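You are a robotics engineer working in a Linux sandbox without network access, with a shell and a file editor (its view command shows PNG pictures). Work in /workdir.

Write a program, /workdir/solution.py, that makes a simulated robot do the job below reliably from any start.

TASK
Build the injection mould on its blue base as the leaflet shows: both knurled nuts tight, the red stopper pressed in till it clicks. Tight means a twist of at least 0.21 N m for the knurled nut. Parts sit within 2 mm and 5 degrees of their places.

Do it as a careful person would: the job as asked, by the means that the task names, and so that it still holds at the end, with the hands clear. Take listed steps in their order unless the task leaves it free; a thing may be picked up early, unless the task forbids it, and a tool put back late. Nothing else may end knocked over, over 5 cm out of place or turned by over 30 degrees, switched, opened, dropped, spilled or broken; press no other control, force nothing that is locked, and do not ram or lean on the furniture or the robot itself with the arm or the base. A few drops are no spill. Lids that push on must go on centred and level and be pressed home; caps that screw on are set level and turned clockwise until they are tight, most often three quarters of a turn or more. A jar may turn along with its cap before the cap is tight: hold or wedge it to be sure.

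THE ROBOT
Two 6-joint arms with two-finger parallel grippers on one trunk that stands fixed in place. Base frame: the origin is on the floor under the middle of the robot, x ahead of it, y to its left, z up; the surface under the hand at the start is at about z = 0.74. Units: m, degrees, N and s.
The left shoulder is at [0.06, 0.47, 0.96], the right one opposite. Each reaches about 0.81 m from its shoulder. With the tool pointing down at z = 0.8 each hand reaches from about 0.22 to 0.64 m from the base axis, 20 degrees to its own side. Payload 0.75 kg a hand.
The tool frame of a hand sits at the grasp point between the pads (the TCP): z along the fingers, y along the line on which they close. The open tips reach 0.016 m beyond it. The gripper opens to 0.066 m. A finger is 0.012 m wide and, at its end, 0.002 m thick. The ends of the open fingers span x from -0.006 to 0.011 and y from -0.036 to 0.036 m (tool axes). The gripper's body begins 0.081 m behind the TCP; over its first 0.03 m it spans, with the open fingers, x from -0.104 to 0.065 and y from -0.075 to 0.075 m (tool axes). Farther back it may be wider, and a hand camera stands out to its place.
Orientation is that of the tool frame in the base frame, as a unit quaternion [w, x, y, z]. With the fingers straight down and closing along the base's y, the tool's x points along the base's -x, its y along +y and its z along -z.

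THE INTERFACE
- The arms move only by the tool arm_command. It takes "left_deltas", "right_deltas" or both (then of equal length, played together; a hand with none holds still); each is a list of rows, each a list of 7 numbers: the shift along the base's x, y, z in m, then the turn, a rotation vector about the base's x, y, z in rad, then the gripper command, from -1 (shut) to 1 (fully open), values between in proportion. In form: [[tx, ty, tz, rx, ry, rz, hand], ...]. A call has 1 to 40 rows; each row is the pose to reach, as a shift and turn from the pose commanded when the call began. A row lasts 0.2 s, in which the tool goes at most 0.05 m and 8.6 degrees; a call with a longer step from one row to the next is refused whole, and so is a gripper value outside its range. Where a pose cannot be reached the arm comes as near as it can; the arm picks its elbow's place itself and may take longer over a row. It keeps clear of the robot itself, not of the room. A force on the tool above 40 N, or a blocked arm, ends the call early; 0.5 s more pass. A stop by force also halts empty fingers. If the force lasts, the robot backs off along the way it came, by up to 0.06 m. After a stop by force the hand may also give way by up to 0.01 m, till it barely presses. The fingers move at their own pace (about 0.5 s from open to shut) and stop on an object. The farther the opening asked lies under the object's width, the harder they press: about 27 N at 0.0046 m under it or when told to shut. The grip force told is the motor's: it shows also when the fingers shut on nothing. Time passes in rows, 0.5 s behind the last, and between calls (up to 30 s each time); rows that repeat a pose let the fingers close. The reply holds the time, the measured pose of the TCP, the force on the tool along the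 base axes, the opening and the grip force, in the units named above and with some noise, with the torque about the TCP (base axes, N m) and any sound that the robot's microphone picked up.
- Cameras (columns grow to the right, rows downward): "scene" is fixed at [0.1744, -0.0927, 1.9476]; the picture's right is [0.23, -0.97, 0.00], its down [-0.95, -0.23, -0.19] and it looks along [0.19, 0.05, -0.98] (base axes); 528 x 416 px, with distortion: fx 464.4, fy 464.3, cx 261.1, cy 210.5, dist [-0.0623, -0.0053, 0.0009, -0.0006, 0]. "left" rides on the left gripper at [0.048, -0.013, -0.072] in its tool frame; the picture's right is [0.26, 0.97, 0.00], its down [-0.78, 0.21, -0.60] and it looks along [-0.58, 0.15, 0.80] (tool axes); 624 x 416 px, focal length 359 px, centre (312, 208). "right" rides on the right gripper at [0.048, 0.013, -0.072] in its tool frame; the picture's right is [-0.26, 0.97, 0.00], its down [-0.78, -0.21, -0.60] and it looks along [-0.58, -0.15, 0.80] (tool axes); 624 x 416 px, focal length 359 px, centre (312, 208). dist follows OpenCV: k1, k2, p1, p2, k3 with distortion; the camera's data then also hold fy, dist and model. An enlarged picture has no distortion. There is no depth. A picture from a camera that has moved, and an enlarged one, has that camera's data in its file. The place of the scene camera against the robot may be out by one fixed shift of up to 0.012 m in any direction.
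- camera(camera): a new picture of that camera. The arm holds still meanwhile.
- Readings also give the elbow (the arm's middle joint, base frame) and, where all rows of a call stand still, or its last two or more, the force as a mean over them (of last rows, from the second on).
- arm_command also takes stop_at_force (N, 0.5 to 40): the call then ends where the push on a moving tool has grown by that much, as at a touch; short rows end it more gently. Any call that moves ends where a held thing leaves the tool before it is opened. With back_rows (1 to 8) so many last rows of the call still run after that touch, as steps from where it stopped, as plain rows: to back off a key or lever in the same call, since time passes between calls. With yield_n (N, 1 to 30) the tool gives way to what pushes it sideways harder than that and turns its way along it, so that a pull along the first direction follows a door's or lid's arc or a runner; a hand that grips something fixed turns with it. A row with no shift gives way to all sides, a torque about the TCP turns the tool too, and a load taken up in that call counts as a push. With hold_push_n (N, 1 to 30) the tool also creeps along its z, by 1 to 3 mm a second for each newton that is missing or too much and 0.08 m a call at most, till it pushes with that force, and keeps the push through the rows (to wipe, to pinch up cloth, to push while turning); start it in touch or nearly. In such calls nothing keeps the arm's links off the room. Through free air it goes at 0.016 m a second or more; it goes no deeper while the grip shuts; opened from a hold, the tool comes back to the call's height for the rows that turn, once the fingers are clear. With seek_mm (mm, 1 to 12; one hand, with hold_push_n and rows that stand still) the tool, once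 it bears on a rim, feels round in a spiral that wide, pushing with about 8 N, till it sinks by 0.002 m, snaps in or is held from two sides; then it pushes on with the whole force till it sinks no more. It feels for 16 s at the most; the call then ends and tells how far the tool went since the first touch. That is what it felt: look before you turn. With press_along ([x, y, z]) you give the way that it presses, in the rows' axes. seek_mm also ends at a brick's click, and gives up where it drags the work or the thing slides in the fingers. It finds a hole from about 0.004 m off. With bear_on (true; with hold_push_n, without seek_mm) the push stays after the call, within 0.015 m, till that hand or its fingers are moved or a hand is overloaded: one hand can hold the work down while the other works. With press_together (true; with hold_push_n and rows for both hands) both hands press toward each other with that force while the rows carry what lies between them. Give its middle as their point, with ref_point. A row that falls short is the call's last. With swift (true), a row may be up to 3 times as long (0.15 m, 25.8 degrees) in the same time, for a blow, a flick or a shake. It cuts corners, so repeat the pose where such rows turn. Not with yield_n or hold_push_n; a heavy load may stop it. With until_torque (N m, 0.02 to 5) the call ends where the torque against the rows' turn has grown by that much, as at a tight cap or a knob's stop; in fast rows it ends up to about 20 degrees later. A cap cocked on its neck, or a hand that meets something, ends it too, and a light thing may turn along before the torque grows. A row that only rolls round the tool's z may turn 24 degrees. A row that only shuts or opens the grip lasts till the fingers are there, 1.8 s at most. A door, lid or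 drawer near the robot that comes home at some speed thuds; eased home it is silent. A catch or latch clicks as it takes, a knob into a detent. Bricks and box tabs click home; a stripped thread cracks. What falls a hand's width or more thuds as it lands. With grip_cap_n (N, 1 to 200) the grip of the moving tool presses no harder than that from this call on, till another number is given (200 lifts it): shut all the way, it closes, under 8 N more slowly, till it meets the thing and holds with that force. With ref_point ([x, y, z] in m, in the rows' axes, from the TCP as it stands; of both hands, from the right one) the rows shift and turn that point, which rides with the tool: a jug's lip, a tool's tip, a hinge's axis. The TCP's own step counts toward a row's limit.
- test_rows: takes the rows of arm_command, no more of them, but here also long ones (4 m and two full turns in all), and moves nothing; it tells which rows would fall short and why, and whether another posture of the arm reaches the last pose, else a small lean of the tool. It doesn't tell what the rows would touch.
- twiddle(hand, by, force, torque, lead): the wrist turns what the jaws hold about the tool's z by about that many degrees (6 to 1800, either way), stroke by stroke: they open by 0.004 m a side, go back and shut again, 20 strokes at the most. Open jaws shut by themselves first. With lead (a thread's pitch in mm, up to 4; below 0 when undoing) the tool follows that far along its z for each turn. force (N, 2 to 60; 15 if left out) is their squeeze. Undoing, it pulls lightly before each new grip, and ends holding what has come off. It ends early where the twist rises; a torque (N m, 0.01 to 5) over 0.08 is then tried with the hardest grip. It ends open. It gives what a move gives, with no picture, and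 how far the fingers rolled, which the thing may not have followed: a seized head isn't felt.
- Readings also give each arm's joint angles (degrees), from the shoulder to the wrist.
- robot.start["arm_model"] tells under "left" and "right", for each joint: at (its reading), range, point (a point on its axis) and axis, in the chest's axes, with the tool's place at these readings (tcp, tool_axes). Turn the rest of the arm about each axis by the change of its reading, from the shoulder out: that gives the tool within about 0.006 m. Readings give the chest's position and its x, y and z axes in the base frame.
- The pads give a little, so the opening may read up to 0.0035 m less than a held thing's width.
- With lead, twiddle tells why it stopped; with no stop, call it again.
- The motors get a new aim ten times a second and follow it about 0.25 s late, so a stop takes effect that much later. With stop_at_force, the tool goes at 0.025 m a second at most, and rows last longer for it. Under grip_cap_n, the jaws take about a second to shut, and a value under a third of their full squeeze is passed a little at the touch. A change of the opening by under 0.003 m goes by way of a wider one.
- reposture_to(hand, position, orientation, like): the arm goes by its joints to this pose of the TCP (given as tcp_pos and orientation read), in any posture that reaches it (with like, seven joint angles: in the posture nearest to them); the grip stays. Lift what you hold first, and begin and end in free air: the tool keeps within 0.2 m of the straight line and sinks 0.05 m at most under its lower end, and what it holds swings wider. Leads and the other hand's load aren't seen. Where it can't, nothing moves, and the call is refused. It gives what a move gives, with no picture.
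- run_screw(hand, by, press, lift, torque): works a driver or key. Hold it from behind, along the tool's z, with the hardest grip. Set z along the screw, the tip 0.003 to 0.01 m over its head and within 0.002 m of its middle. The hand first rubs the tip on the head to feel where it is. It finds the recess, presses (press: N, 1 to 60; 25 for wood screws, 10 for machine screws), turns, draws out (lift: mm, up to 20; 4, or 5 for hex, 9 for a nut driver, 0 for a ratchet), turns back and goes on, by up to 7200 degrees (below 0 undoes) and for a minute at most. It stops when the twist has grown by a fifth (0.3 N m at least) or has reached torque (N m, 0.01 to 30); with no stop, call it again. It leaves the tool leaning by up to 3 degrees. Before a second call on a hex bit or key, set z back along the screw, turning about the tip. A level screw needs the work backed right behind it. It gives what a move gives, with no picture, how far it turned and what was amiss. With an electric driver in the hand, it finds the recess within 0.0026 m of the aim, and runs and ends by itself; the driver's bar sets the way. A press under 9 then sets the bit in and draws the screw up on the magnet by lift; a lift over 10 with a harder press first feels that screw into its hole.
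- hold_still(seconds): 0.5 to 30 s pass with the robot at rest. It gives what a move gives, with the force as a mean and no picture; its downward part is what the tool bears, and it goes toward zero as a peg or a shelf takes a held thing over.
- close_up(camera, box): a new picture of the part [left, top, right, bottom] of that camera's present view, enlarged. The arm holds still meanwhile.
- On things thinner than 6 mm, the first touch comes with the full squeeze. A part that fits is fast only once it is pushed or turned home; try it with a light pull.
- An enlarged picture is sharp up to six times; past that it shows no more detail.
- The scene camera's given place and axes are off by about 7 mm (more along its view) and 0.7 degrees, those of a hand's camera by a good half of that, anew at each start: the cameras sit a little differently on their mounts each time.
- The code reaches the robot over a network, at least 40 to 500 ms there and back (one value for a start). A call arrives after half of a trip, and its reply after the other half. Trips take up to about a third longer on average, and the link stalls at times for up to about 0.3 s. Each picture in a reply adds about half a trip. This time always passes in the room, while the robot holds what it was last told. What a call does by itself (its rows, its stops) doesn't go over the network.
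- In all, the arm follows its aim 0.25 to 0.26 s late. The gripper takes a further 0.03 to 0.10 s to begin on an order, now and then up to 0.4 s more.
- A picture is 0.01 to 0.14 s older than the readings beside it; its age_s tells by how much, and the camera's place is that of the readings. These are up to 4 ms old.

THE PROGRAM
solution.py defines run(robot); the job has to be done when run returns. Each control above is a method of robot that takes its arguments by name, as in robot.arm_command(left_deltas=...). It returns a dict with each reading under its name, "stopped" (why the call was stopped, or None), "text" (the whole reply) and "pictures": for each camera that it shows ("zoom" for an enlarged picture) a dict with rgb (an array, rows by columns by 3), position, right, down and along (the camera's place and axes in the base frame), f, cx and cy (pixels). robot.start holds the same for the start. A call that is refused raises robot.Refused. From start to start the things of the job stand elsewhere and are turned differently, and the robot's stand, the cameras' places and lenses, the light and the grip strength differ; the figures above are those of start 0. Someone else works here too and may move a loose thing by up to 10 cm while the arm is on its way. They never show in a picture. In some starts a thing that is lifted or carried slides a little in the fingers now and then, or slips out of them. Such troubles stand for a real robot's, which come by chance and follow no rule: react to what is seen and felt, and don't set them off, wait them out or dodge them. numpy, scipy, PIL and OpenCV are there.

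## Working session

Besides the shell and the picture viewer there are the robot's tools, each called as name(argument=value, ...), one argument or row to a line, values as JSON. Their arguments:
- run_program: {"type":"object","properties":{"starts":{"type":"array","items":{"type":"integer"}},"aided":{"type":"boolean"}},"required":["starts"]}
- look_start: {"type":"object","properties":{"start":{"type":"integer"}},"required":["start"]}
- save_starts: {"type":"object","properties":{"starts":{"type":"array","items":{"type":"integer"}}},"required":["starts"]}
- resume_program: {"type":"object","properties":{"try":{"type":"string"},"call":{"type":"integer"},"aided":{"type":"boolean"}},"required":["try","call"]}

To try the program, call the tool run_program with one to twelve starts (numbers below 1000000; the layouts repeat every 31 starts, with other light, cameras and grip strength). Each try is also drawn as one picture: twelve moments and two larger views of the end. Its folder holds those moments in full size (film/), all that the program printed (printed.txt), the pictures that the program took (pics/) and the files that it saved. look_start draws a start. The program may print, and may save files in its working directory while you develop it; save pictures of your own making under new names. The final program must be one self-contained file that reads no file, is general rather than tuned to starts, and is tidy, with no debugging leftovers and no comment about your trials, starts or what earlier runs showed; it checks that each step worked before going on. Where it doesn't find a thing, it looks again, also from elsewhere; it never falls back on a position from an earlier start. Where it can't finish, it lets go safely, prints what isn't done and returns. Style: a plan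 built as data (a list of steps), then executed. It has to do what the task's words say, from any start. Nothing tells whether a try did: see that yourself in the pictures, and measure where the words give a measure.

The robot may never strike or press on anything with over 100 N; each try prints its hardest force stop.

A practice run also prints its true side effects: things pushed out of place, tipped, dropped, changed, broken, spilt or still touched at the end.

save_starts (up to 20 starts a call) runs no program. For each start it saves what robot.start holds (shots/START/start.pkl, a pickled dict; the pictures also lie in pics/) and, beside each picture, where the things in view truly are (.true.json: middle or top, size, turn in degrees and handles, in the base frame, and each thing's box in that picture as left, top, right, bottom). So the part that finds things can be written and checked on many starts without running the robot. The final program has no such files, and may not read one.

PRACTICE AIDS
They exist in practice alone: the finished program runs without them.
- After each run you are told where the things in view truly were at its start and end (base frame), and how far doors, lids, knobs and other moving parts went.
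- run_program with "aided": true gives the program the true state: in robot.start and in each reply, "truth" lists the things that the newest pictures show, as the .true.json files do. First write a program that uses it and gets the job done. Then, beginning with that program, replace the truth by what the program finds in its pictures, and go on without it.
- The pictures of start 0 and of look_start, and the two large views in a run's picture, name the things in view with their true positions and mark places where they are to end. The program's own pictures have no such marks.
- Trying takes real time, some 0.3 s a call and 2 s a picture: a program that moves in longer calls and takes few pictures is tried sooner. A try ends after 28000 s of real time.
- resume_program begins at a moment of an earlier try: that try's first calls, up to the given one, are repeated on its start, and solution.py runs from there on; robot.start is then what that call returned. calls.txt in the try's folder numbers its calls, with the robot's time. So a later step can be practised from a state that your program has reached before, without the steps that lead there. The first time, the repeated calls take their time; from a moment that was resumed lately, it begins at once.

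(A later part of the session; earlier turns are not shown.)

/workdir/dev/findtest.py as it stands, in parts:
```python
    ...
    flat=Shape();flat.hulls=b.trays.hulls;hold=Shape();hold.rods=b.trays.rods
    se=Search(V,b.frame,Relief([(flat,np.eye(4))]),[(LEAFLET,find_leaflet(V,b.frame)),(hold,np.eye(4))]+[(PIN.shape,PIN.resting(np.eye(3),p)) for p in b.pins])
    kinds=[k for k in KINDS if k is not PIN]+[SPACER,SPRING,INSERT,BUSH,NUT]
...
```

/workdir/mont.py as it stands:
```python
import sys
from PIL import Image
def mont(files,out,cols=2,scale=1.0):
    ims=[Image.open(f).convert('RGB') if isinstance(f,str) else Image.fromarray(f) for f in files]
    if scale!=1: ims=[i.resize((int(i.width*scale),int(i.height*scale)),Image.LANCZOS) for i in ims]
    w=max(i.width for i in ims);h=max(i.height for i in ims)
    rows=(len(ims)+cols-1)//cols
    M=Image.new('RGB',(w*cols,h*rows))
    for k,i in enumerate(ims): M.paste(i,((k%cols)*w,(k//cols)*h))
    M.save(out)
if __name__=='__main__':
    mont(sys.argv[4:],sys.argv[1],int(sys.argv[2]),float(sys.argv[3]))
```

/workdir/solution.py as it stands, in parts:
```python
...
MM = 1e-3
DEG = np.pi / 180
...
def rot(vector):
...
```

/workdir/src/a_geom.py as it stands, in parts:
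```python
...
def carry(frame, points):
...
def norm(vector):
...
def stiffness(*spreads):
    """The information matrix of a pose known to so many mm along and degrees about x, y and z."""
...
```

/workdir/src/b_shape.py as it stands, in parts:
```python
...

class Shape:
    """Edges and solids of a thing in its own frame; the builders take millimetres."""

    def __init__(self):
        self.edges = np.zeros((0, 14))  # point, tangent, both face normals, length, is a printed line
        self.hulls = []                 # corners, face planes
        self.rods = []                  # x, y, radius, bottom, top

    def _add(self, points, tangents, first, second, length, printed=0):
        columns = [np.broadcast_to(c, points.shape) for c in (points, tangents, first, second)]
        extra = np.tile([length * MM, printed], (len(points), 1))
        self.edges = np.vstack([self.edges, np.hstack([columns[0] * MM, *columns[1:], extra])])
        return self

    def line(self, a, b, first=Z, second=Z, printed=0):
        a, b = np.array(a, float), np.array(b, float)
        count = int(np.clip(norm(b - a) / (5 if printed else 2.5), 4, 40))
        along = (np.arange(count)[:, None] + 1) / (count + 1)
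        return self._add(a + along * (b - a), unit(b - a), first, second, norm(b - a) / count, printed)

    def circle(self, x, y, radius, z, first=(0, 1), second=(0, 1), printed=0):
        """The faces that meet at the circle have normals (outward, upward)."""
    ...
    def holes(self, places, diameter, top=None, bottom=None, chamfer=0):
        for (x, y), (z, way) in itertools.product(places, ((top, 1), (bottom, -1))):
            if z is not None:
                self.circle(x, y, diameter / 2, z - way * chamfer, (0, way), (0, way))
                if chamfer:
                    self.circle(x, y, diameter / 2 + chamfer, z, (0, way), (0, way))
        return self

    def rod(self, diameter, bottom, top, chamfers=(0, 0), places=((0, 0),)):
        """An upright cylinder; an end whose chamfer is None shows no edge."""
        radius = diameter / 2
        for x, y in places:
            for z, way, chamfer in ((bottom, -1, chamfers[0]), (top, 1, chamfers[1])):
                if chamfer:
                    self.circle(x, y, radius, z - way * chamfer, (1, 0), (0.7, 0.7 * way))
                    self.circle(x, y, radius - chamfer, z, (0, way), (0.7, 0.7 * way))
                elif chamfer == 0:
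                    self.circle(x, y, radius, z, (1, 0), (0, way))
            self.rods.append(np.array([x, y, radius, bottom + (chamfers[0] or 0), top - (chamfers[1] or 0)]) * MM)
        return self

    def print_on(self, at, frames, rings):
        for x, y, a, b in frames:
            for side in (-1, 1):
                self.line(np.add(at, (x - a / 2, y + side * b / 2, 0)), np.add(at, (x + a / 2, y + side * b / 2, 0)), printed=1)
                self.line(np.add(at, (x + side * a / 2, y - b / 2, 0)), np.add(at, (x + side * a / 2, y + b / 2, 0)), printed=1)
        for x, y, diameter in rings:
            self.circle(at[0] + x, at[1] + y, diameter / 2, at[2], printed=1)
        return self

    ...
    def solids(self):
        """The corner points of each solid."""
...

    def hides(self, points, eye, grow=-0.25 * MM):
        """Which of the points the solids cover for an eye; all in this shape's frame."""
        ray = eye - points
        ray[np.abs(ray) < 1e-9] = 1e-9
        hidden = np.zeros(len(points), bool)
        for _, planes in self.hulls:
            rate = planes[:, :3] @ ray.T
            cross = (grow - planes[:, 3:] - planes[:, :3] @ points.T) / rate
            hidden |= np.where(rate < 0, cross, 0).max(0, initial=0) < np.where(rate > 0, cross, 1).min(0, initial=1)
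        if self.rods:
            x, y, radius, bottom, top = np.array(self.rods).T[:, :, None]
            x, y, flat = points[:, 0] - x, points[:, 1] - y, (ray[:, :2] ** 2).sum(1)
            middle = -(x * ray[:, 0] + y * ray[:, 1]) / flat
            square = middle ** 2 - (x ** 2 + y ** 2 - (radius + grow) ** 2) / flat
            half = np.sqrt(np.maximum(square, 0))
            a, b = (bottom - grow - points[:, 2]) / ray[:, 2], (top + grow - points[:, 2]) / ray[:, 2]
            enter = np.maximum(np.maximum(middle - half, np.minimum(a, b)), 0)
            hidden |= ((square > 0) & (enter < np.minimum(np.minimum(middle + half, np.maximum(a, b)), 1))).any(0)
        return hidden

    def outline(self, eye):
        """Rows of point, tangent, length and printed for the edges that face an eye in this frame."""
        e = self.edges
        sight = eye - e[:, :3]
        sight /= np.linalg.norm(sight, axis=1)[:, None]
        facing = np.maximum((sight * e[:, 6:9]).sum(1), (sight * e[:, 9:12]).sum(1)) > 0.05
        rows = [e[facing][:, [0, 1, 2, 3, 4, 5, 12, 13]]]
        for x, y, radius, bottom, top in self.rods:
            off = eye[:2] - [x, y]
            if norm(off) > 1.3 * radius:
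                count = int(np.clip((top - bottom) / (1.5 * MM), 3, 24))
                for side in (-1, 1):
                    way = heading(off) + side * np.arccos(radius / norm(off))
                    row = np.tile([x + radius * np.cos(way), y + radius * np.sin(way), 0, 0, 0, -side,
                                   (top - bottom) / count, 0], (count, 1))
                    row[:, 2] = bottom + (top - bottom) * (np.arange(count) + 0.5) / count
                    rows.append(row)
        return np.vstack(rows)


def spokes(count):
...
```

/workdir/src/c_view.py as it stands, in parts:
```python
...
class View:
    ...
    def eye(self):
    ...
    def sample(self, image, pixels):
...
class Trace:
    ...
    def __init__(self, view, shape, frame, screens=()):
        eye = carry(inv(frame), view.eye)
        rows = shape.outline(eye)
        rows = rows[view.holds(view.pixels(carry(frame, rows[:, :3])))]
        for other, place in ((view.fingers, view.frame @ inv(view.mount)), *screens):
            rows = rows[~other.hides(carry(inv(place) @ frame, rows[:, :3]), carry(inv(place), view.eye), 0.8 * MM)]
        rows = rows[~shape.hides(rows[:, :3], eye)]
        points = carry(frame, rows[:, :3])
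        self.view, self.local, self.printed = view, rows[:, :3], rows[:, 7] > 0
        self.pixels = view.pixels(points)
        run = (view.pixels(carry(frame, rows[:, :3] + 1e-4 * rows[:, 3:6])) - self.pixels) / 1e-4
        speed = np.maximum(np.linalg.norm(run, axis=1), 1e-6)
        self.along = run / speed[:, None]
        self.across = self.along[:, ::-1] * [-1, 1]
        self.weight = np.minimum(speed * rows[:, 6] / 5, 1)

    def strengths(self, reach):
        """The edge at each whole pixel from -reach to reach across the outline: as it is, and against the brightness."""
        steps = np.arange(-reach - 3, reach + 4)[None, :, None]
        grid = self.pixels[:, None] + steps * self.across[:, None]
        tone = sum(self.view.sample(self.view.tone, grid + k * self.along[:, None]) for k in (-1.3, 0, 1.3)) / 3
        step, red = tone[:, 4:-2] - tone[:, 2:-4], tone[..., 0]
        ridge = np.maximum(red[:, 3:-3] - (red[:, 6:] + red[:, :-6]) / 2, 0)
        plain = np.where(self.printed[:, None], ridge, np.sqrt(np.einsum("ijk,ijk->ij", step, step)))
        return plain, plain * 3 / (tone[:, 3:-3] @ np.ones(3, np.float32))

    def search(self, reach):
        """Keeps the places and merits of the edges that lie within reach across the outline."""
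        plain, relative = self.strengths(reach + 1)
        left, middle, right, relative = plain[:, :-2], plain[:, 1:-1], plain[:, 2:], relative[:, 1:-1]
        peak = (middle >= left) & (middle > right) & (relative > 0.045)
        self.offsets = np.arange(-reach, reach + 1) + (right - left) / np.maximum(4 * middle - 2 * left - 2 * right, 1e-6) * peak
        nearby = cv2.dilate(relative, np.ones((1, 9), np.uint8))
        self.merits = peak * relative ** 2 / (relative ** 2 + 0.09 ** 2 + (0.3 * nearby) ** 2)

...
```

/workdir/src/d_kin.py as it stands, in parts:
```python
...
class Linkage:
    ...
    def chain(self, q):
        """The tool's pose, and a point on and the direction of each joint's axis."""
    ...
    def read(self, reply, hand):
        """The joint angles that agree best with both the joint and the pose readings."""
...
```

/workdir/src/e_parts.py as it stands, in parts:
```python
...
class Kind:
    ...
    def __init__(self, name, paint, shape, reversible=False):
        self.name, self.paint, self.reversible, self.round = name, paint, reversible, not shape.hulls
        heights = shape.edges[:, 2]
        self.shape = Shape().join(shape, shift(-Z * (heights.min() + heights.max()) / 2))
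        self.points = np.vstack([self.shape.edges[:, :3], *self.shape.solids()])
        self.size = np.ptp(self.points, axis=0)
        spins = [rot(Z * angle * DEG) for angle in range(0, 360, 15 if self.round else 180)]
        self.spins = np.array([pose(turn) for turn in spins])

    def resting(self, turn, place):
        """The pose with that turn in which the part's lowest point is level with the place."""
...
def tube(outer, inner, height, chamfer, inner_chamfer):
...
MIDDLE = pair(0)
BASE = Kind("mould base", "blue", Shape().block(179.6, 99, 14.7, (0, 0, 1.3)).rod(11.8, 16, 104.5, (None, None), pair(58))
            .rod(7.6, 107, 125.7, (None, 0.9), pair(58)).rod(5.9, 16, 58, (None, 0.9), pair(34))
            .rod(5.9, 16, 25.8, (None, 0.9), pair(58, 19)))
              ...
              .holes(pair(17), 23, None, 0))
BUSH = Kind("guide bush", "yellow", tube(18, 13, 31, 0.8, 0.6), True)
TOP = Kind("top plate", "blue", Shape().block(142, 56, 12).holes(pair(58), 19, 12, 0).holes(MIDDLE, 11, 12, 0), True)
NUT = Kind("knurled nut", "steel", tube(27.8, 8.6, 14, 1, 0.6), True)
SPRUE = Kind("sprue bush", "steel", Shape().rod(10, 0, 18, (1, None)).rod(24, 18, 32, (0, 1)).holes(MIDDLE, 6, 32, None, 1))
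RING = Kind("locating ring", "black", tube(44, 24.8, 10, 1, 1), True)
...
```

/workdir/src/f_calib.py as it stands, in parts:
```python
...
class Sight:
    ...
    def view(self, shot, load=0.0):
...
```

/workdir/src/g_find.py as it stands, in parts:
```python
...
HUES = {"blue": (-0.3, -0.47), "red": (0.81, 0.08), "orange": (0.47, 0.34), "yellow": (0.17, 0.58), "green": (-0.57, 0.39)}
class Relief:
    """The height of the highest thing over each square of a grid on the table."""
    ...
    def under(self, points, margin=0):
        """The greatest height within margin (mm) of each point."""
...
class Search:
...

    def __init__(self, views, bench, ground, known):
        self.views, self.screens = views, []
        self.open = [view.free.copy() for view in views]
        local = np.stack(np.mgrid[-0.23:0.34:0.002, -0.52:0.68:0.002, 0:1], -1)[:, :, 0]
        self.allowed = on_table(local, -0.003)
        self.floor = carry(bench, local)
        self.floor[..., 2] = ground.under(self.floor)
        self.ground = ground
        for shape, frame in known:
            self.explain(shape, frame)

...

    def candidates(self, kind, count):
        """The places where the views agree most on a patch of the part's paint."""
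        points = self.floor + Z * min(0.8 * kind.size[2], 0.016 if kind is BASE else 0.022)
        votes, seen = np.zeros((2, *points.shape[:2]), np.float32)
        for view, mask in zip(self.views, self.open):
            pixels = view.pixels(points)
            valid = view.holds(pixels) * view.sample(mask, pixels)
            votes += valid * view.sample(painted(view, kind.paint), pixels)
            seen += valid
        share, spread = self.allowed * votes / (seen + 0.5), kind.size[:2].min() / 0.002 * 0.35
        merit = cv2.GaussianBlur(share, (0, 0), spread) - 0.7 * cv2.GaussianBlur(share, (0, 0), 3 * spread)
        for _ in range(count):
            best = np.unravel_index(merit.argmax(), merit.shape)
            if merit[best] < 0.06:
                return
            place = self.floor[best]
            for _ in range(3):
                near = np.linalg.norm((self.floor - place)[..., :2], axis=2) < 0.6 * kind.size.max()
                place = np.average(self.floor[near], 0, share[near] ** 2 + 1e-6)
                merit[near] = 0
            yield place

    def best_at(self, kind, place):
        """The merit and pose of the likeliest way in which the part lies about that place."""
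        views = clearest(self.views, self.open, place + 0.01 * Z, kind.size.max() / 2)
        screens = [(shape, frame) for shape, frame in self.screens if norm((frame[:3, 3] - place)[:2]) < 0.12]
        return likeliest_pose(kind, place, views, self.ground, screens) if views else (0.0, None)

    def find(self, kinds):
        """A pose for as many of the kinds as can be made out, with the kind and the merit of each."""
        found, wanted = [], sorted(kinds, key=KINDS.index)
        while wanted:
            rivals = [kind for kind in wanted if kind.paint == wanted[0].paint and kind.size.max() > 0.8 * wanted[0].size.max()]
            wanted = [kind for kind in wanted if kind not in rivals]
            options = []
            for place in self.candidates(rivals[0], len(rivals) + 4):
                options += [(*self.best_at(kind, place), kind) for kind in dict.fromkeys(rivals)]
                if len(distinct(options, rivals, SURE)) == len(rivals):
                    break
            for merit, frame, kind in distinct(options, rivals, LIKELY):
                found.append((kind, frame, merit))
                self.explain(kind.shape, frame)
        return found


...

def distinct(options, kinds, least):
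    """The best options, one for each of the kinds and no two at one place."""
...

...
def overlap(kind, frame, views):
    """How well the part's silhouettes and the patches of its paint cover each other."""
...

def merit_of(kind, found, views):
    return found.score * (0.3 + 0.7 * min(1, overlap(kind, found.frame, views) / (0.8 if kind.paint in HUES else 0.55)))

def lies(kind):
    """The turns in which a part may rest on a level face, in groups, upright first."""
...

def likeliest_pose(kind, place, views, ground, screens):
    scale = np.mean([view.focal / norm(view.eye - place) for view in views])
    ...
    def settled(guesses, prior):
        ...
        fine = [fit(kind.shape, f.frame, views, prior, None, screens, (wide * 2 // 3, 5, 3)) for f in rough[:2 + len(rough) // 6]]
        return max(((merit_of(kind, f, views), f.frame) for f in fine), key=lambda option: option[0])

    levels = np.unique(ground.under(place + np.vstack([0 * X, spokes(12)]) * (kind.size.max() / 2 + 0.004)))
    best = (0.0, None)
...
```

View /tmp/m.png

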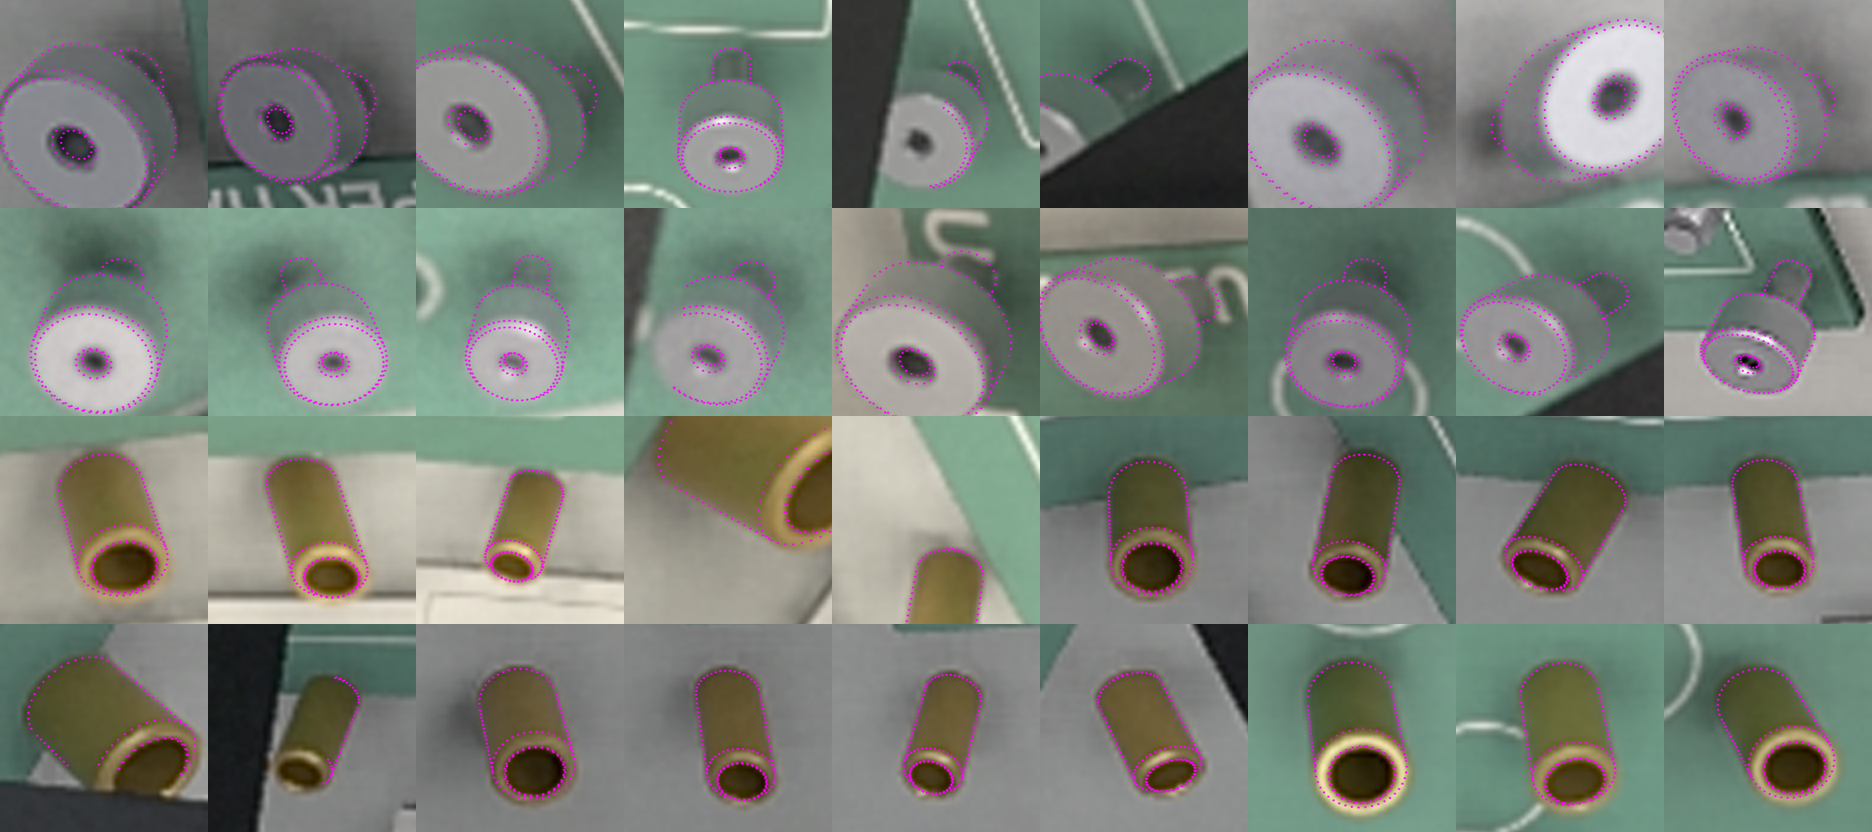

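```bash
cd /workdir && python3 - <<'E'
s=open('src/b_shape.py').read()
s=s.replace('''class Shape:''','''PLAIN, PRINTED, FINE, COARSE = range(4)  # a chamfer shows as two fine edges from nearby, as one coarse edge from afar


class Shape:''')
s=s.replace("length, is a printed line","length, style").replace("printed=0","style=PLAIN").replace("printed=1","style=PRINTED").replace("if printed else","if style == PRINTED else").replace(", printed]",", style]").replace(", printed)",", style)")
a=s.index("            if z is not None:");b=s.index("    def rod(")
s=s[:a]+'''            rims = ((0, 1, FINE), (1, 0, FINE), (0.3, 0.5, COARSE)) if chamfer else ((0, 0, PLAIN),)
            for wider, deeper, style in rims if z is not None else ():
                self.circle(x, y, diameter / 2 + wider * chamfer, z - way * deeper * chamfer, (0, way), (0, way), style)
        return self

'''+s[b:]
a=s.index("                if chamfer:\n");b=s.index("            self.rods.append")
s=s[:a]+'''                if chamfer:
                    self.circle(x, y, radius, z - way * chamfer, (1, 0), (0.7, 0.7 * way), FINE)
                    self.circle(x, y, radius - chamfer, z, (0, way), (0.7, 0.7 * way), FINE)
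                if chamfer is not None:
                    self.circle(x, y, radius - 0.3 * chamfer, z - 0.4 * way * chamfer, (1, 0), (0, way), COARSE if chamfer else PLAIN)
'''+s[b:]
s=s.replace('''    def outline(self, eye):
        """Rows of point, tangent, length and printed for the edges that face an eye in this frame."""
        e = self.edges
''','''    def outline(self, eye, nearby):
        """Rows of point, tangent, length and style for the edges that face an eye in this frame."""
        e = self.edges[self.edges[:, 13] != (COARSE if nearby else FINE)]
''')
s=s.replace('''    def hides(''','''    def skin(self):
        """Points along the edges and all over the cylinders."""
        rings = [[x, y, z] + radius * spokes(24) for x, y, radius, bottom, top in self.rods for z in np.arange(bottom, top, 4 * MM)]
        return np.vstack([self.edges[self.edges[:, 13] != COARSE, :3], *self.solids(), *rings])

    def hides(''')
open('src/b_shape.py','w').write(s)
s=open('src/c_view.py').read()
s=s.replace("shape.outline(eye)","shape.outline(eye, view.focal * MM > 2.8 * norm(eye))").replace("rows[:, 7] > 0","rows[:, 7] == PRINTED")
a=s.index("        tone = sum(");b=s.index("    def search")
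s=s[:a]+'''        before, tone, after = (self.view.sample(self.view.tone, grid + k * self.along[:, None]) for k in (-1.3, 0, 1.3))
        tone = (before + tone + after) / 3
        step, slant, red = tone[:, 4:-2] - tone[:, 2:-4], (after - before)[:, 3:-3], tone[..., 0]
        step, slant = np.einsum("ijk,ijk->ij", step, step), np.einsum("ijk,ijk->ij", slant, slant)
        ridge = np.maximum(red[:, 3:-3] - (red[:, 6:] + red[:, :-6]) / 2, 0) ** 2
        plain = np.where(self.printed[:, None], ridge, step)
        return np.sqrt(plain), np.sqrt(np.maximum(plain - 1.5 * slant, 0)) * 3 / (tone[:, 3:-3] @ np.ones(3, np.float32))

'''+s[b:]
open('src/c_view.py','w').write(s)
s=open('src/e_parts.py').read()
s=s.replace("np.vstack([self.shape.edges[:, :3], *self.shape.solids()])","self.shape.skin()")
s=s.replace("rod(10, 0, 18, (1, None)).rod(24, 18, 32, (0, 1)).holes(MIDDLE, 6, 32, None, 1)","rod(9.6, 0, 19, (1, None)).rod(24, 19, 32, (0, 1)).holes(MIDDLE, 5.4, 32, None, 1)").replace("tube(18, 13, 31, 0.8, 0.6)","tube(17.6, 12.6, 31, 1, 0)")
open('src/e_parts.py','w').write(s)
s=open('src/g_find.py').read()
s=s.replace('''        points = self.floor + Z * min(0.8 * kind.size[2], 0.016 if kind is BASE else 0.022)
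''','''        points = self.floor + Z * height
''').replace("def candidates(self, kind, count):","def candidates(self, kind, height, count):")
s=s.replace('''            for place in self.candidates(rivals[0], len(rivals) + 4):
''','''            heights = (0.014, 0.03) if SPRUE in rivals else (min(0.7 * rivals[0].size[2], 0.018),)
            for place in interleaved([self.candidates(rivals[0], height, len(rivals) + 4) for height in heights]):
''')
s=s.replace('''def distinct(''','''def interleaved(sources):
    """The places from each source in turn, leaving out those that came up before."""
    given = []
    for place in itertools.chain(*itertools.zip_longest(*sources)):
        if place is not None and all(norm(place - other) > 0.005 for other in given):
            given.append(place)
            yield place


def distinct(''')
a=s.index("def merit_of");b=s.index("def lies")
s=s[:a]+'''def poised(kind, frame, relief):
    """Whether a part at that pose rests on what lies under it, without sinking into it."""
    points = carry(frame, kind.points)
    inner = carry(frame, kind.points * (1 - 0.005 / kind.size))
    touching = points[points[:, 2] < relief.under(points, 2) + 0.0025] - frame[:3, 3]
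    sunk = np.mean(inner[:, 2] < relief.under(inner) - 0.001)
    return len(touching) > 0 and sunk < 0.02 and (touching @ spokes(12).T).max(0).min() > -0.002


def merit_of(kind, found, views, relief):
    covered = min(1, overlap(kind, found.frame, views) / (0.8 if kind.paint in HUES else 0.5))
    return found.score * (0.3 + 0.7 * covered) * (1 if poised(kind, found.frame, relief) else 0.82)


'''+s[b:]
s=s.replace("merit_of(kind, f, views)","merit_of(kind, f, views, relief)").replace("def likeliest_pose(kind, place, views, ground, screens):","def likeliest_pose(kind, place, views, relief, screens):")
a=s.index("    levels = np.unique")
s=s[:a]+'''    levels = np.unique(relief.under(place + np.vstack([0 * X, spokes(12)]) * (kind.size.max() / 2 + 0.004)))
    options = []
    for rank, turns in enumerate(lies(kind)):
        if all(merit < 0.7 for merit, _ in options):
            merit, frame = settled([kind.resting(turn, np.r_[place[:2], level]) for turn in turns
                                    for level in (levels if kind.size[0] < 0.08 else [relief.under(place)])], stiffness(30, 30, 0.7, 1, 1, 40))
            options.append((merit - 0.03 * rank, frame))
    if max(merit for merit, _ in options) > 0.15 and (len(levels) > 1 or all(merit < 0.6 for merit, _ in options)):
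        guesses = [frame for _, frame in options[:2 if kind.size[0] < 0.08 else 1]]
        if kind.size[0] < 0.08:
            guesses += [kind.resting(rot(way * (35 if kind.round else 25) * DEG) @ frame[:3, :3], np.r_[place[:2], levels[0]])
                        for frame in guesses[:1 if kind.round else 2] for way in spokes(8)]
        merit, frame = settled(guesses, stiffness(30, 30, 5, 25, 25, 40))
        options.append((merit - 0.03, frame))
    return max(options, key=lambda option: option[0])
'''
s=s.replace("def __init__(self, views, bench, ground, known):","def __init__(self, views, bench, floors, known):").replace("ground.under(self.floor)\n        self.ground = ground\n","Relief(floors).under(self.floor)\n        self.floors = floors\n")
s=s.replace("likeliest_pose(kind, place, views, self.ground, screens)","likeliest_pose(kind, place, views, Relief(self.floors + screens), screens)")
s=s.replace("[(shape, frame) for shape, frame in self.screens if norm((frame[:3, 3] - place)[:2]) < 0.12]","nearby(self.screens, place, kind.size.max() / 2 + 0.07)")
s=s.replace('''def interleaved''','''def nearby(things, place, radius):
    return [(shape, frame) for shape, frame in things
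            if np.linalg.norm((carry(frame, shape.edges[:, :3]) - place)[:, :2], axis=1).min() < radius]


def interleaved''')
open('src/g_find.py','w').write(s)
s=open('dev/findtest.py').read().replace("Relief([(flat,np.eye(4))])","[(flat,np.eye(4))]").replace("e>3.5","e>4.5");open('dev/findtest.py','w').write(s)
E
export OMP_NUM_THREADS=1; (python3 dev/findtest.py 010 0 1 2 3 4 5 & python3 dev/findtest.py 010 6 7 8 9 10 11; wait) ; python3 mont.py /tmp/m.png 1 1 /tmp/f??.png
```

```text
Traceback (most recent call last):
  File "/workdir/dev/findtest.py", line 9, in <module>
    F=se.find(kinds);out=[];ims=[]
  File "/workdir/src/g_find.py", line 114, in find
    options += [(*self.best_at(kind, place), kind) for kind in dict.fromkeys(rivals)]
                  ~~~~~~~~~~~~^^^^^^^^^^^^^
  File "/workdir/src/g_find.py", line 102, in best_at
    screens = nearby(self.screens, place, kind.size.max() / 2 + 0.07)
  File "/workdir/src/g_find.py", line 128, in nearby
    if np.linalg.norm((carry(frame, shape.edges[:, :3]) - place)[:, :2], axis=1).min() < radius]
       ~~~~~~~~~~~~~~~~~~~~~~~~~~~~~~~~~~~~~~~~~~~~~~~~~~~~~~~~~~~~~~~~~~~~~~~~~~~~~^^
ValueError: zero-size array to reduction operation minimum which has no identity
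Traceback (most recent call last):
  File "/workdir/dev/findtest.py", line 9, in <module>
    F=se.find(kinds);out=[];ims=[]
  File "/workdir/src/g_find.py", line 114, in find
    options += [(*self.best_at(kind, place), kind) for kind in dict.fromkeys(rivals)]
                  ~~~~~~~~~~~~^^^^^^^^^^^^^
  File "/workdir/src/g_find.py", line 102, in best_at
    screens = nearby(self.screens, place, kind.size.max() / 2 + 0.07)
  File "/workdir/src/g_find.py", line 128, in nearby
    if np.linalg.norm((carry(frame, shape.edges[:, :3]) - place)[:, :2], axis=1).min() < radius]
       ~~~~~~~~~~~~~~~~~~~~~~~~~~~~~~~~~~~~~~~~~~~~~~~~~~~~~~~~~~~~~~~~~~~~~~~~~~~~~^^
ValueError: zero-size array to reduction operation minimum which has no identity
```

```bash
cd /workdir && ls -la . src dev runs | head -120 && wc -l src/*.py dev/*.py
```

```text
.:
total 72
drwxr-xr-x  8 agent agent  4096 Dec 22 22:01 .
drwxr-xr-x 22 root  root   4096 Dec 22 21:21 ..
drwxr-xr-x  2 agent agent  4096 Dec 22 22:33 dev
-rw-r--r--  1 agent agent   799 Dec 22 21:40 lay.py
-rw-r--r--  1 agent agent   583 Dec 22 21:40 mont.py
drwxr-xr-x  2 agent agent  4096 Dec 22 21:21 pics
drwxr-xr-x 25 agent agent  4096 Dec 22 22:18 runs
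drwxr-xr-x 33 agent agent  4096 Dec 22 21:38 shots
-rw-r--r--  1 agent agent 22360 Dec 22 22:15 solution.py
drwxr-xr-x  2 agent agent  4096 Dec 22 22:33 src
drwxr-xr-x  3 agent agent  4096 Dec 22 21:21 start0

dev:
total 44
drwxr-xr-x 2 agent agent 4096 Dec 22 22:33 .
drwxr-xr-x 8 agent agent 4096 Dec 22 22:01 ..
-rw-r--r-- 1 agent agent 1751 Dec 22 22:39 findtest.py
-rw-r--r-- 1 agent agent 1088 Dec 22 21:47 kin0.py
-rw-r--r-- 1 agent agent 1628 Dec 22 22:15 rec.py
-rw-r--r-- 1 agent agent 5765 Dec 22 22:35 tools.py
-rw-r--r-- 1 agent agent  905 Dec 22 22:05 trays.py
-rw-r--r-- 1 agent agent 1276 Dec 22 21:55 vis0.py
-rw-r--r-- 1 agent agent 2161 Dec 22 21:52 x0.py
-rw-r--r-- 1 agent agent 1121 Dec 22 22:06 x1.py

runs:
total 100
drwxr-xr-x 25 agent agent 4096 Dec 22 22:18 .
drwxr-xr-x  8 agent agent 4096 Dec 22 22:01 ..
drwxr-xr-x  4 agent agent 4096 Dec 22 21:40 003_start0
drwxr-xr-x  4 agent agent 4096 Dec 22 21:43 004_start0
drwxr-xr-x  4 agent agent 4096 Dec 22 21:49 005_start0
drwxr-xr-x  4 agent agent 4096 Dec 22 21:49 005_start4
drwxr-xr-x  4 agent agent 4096 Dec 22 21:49 005_start8
drwxr-xr-x  4 agent agent 4096 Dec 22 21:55 006_start0
drwxr-xr-x  4 agent agent 4096 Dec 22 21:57 007_start12
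drwxr-xr-x  4 agent agent 4096 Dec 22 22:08 008_start0
drwxr-xr-x  4 agent agent 4096 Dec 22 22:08 008_start1
drwxr-xr-x  4 agent agent 4096 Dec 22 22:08 008_start17
drwxr-xr-x  4 agent agent 4096 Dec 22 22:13 009_start1
drwxr-xr-x  4 agent agent 4096 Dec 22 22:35 010_start0
drwxr-xr-x  4 agent agent 4096 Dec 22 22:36 010_start1
drwxr-xr-x  4 agent agent 4096 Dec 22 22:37 010_start10
drwxr-xr-x  4 agent agent 4096 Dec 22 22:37 010_start11
drwxr-xr-x  4 agent agent 4096 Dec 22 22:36 010_start2
drwxr-xr-x  4 agent agent 4096 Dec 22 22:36 010_start3
drwxr-xr-x  4 agent agent 4096 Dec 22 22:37 010_start4
drwxr-xr-x  4 agent agent 4096 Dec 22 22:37 010_start5
drwxr-xr-x  4 agent agent 4096 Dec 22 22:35 010_start6
drwxr-xr-x  4 agent agent 4096 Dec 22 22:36 010_start7
drwxr-xr-x  4 agent agent 4096 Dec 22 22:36 010_start8
drwxr-xr-x  4 agent agent 4096 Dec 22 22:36 010_start9

src:
total 68
drwxr-xr-x 2 agent agent  4096 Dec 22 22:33 .
drwxr-xr-x 8 agent agent  4096 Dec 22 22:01 ..
-rw-r--r-- 1 agent agent  2568 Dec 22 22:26 a_geom.py
-rw-r--r-- 1 agent agent  7944 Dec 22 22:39 b_shape.py
-rw-r--r-- 1 agent agent  9250 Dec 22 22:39 c_view.py
-rw-r--r-- 1 agent agent  5659 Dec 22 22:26 d_kin.py
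-rw-r--r-- 1 agent agent  2092 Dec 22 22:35 e_bench.py
-rw-r--r-- 1 agent agent  3009 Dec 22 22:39 e_parts.py
-rw-r--r-- 1 agent agent  7429 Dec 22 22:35 f_calib.py
-rw-r--r-- 1 agent agent 11628 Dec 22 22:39 g_find.py
   98 src/a_geom.py
  143 src/b_shape.py
  177 src/c_view.py
  104 src/d_kin.py
   44 src/e_bench.py
   46 src/e_parts.py
  139 src/f_calib.py
  220 src/g_find.py
   22 dev/findtest.py
   19 dev/kin0.py
   34 dev/rec.py
   98 dev/tools.py
   10 dev/trays.py
   27 dev/vis0.py
   38 dev/x0.py
   19 dev/x1.py
 1238 total
```

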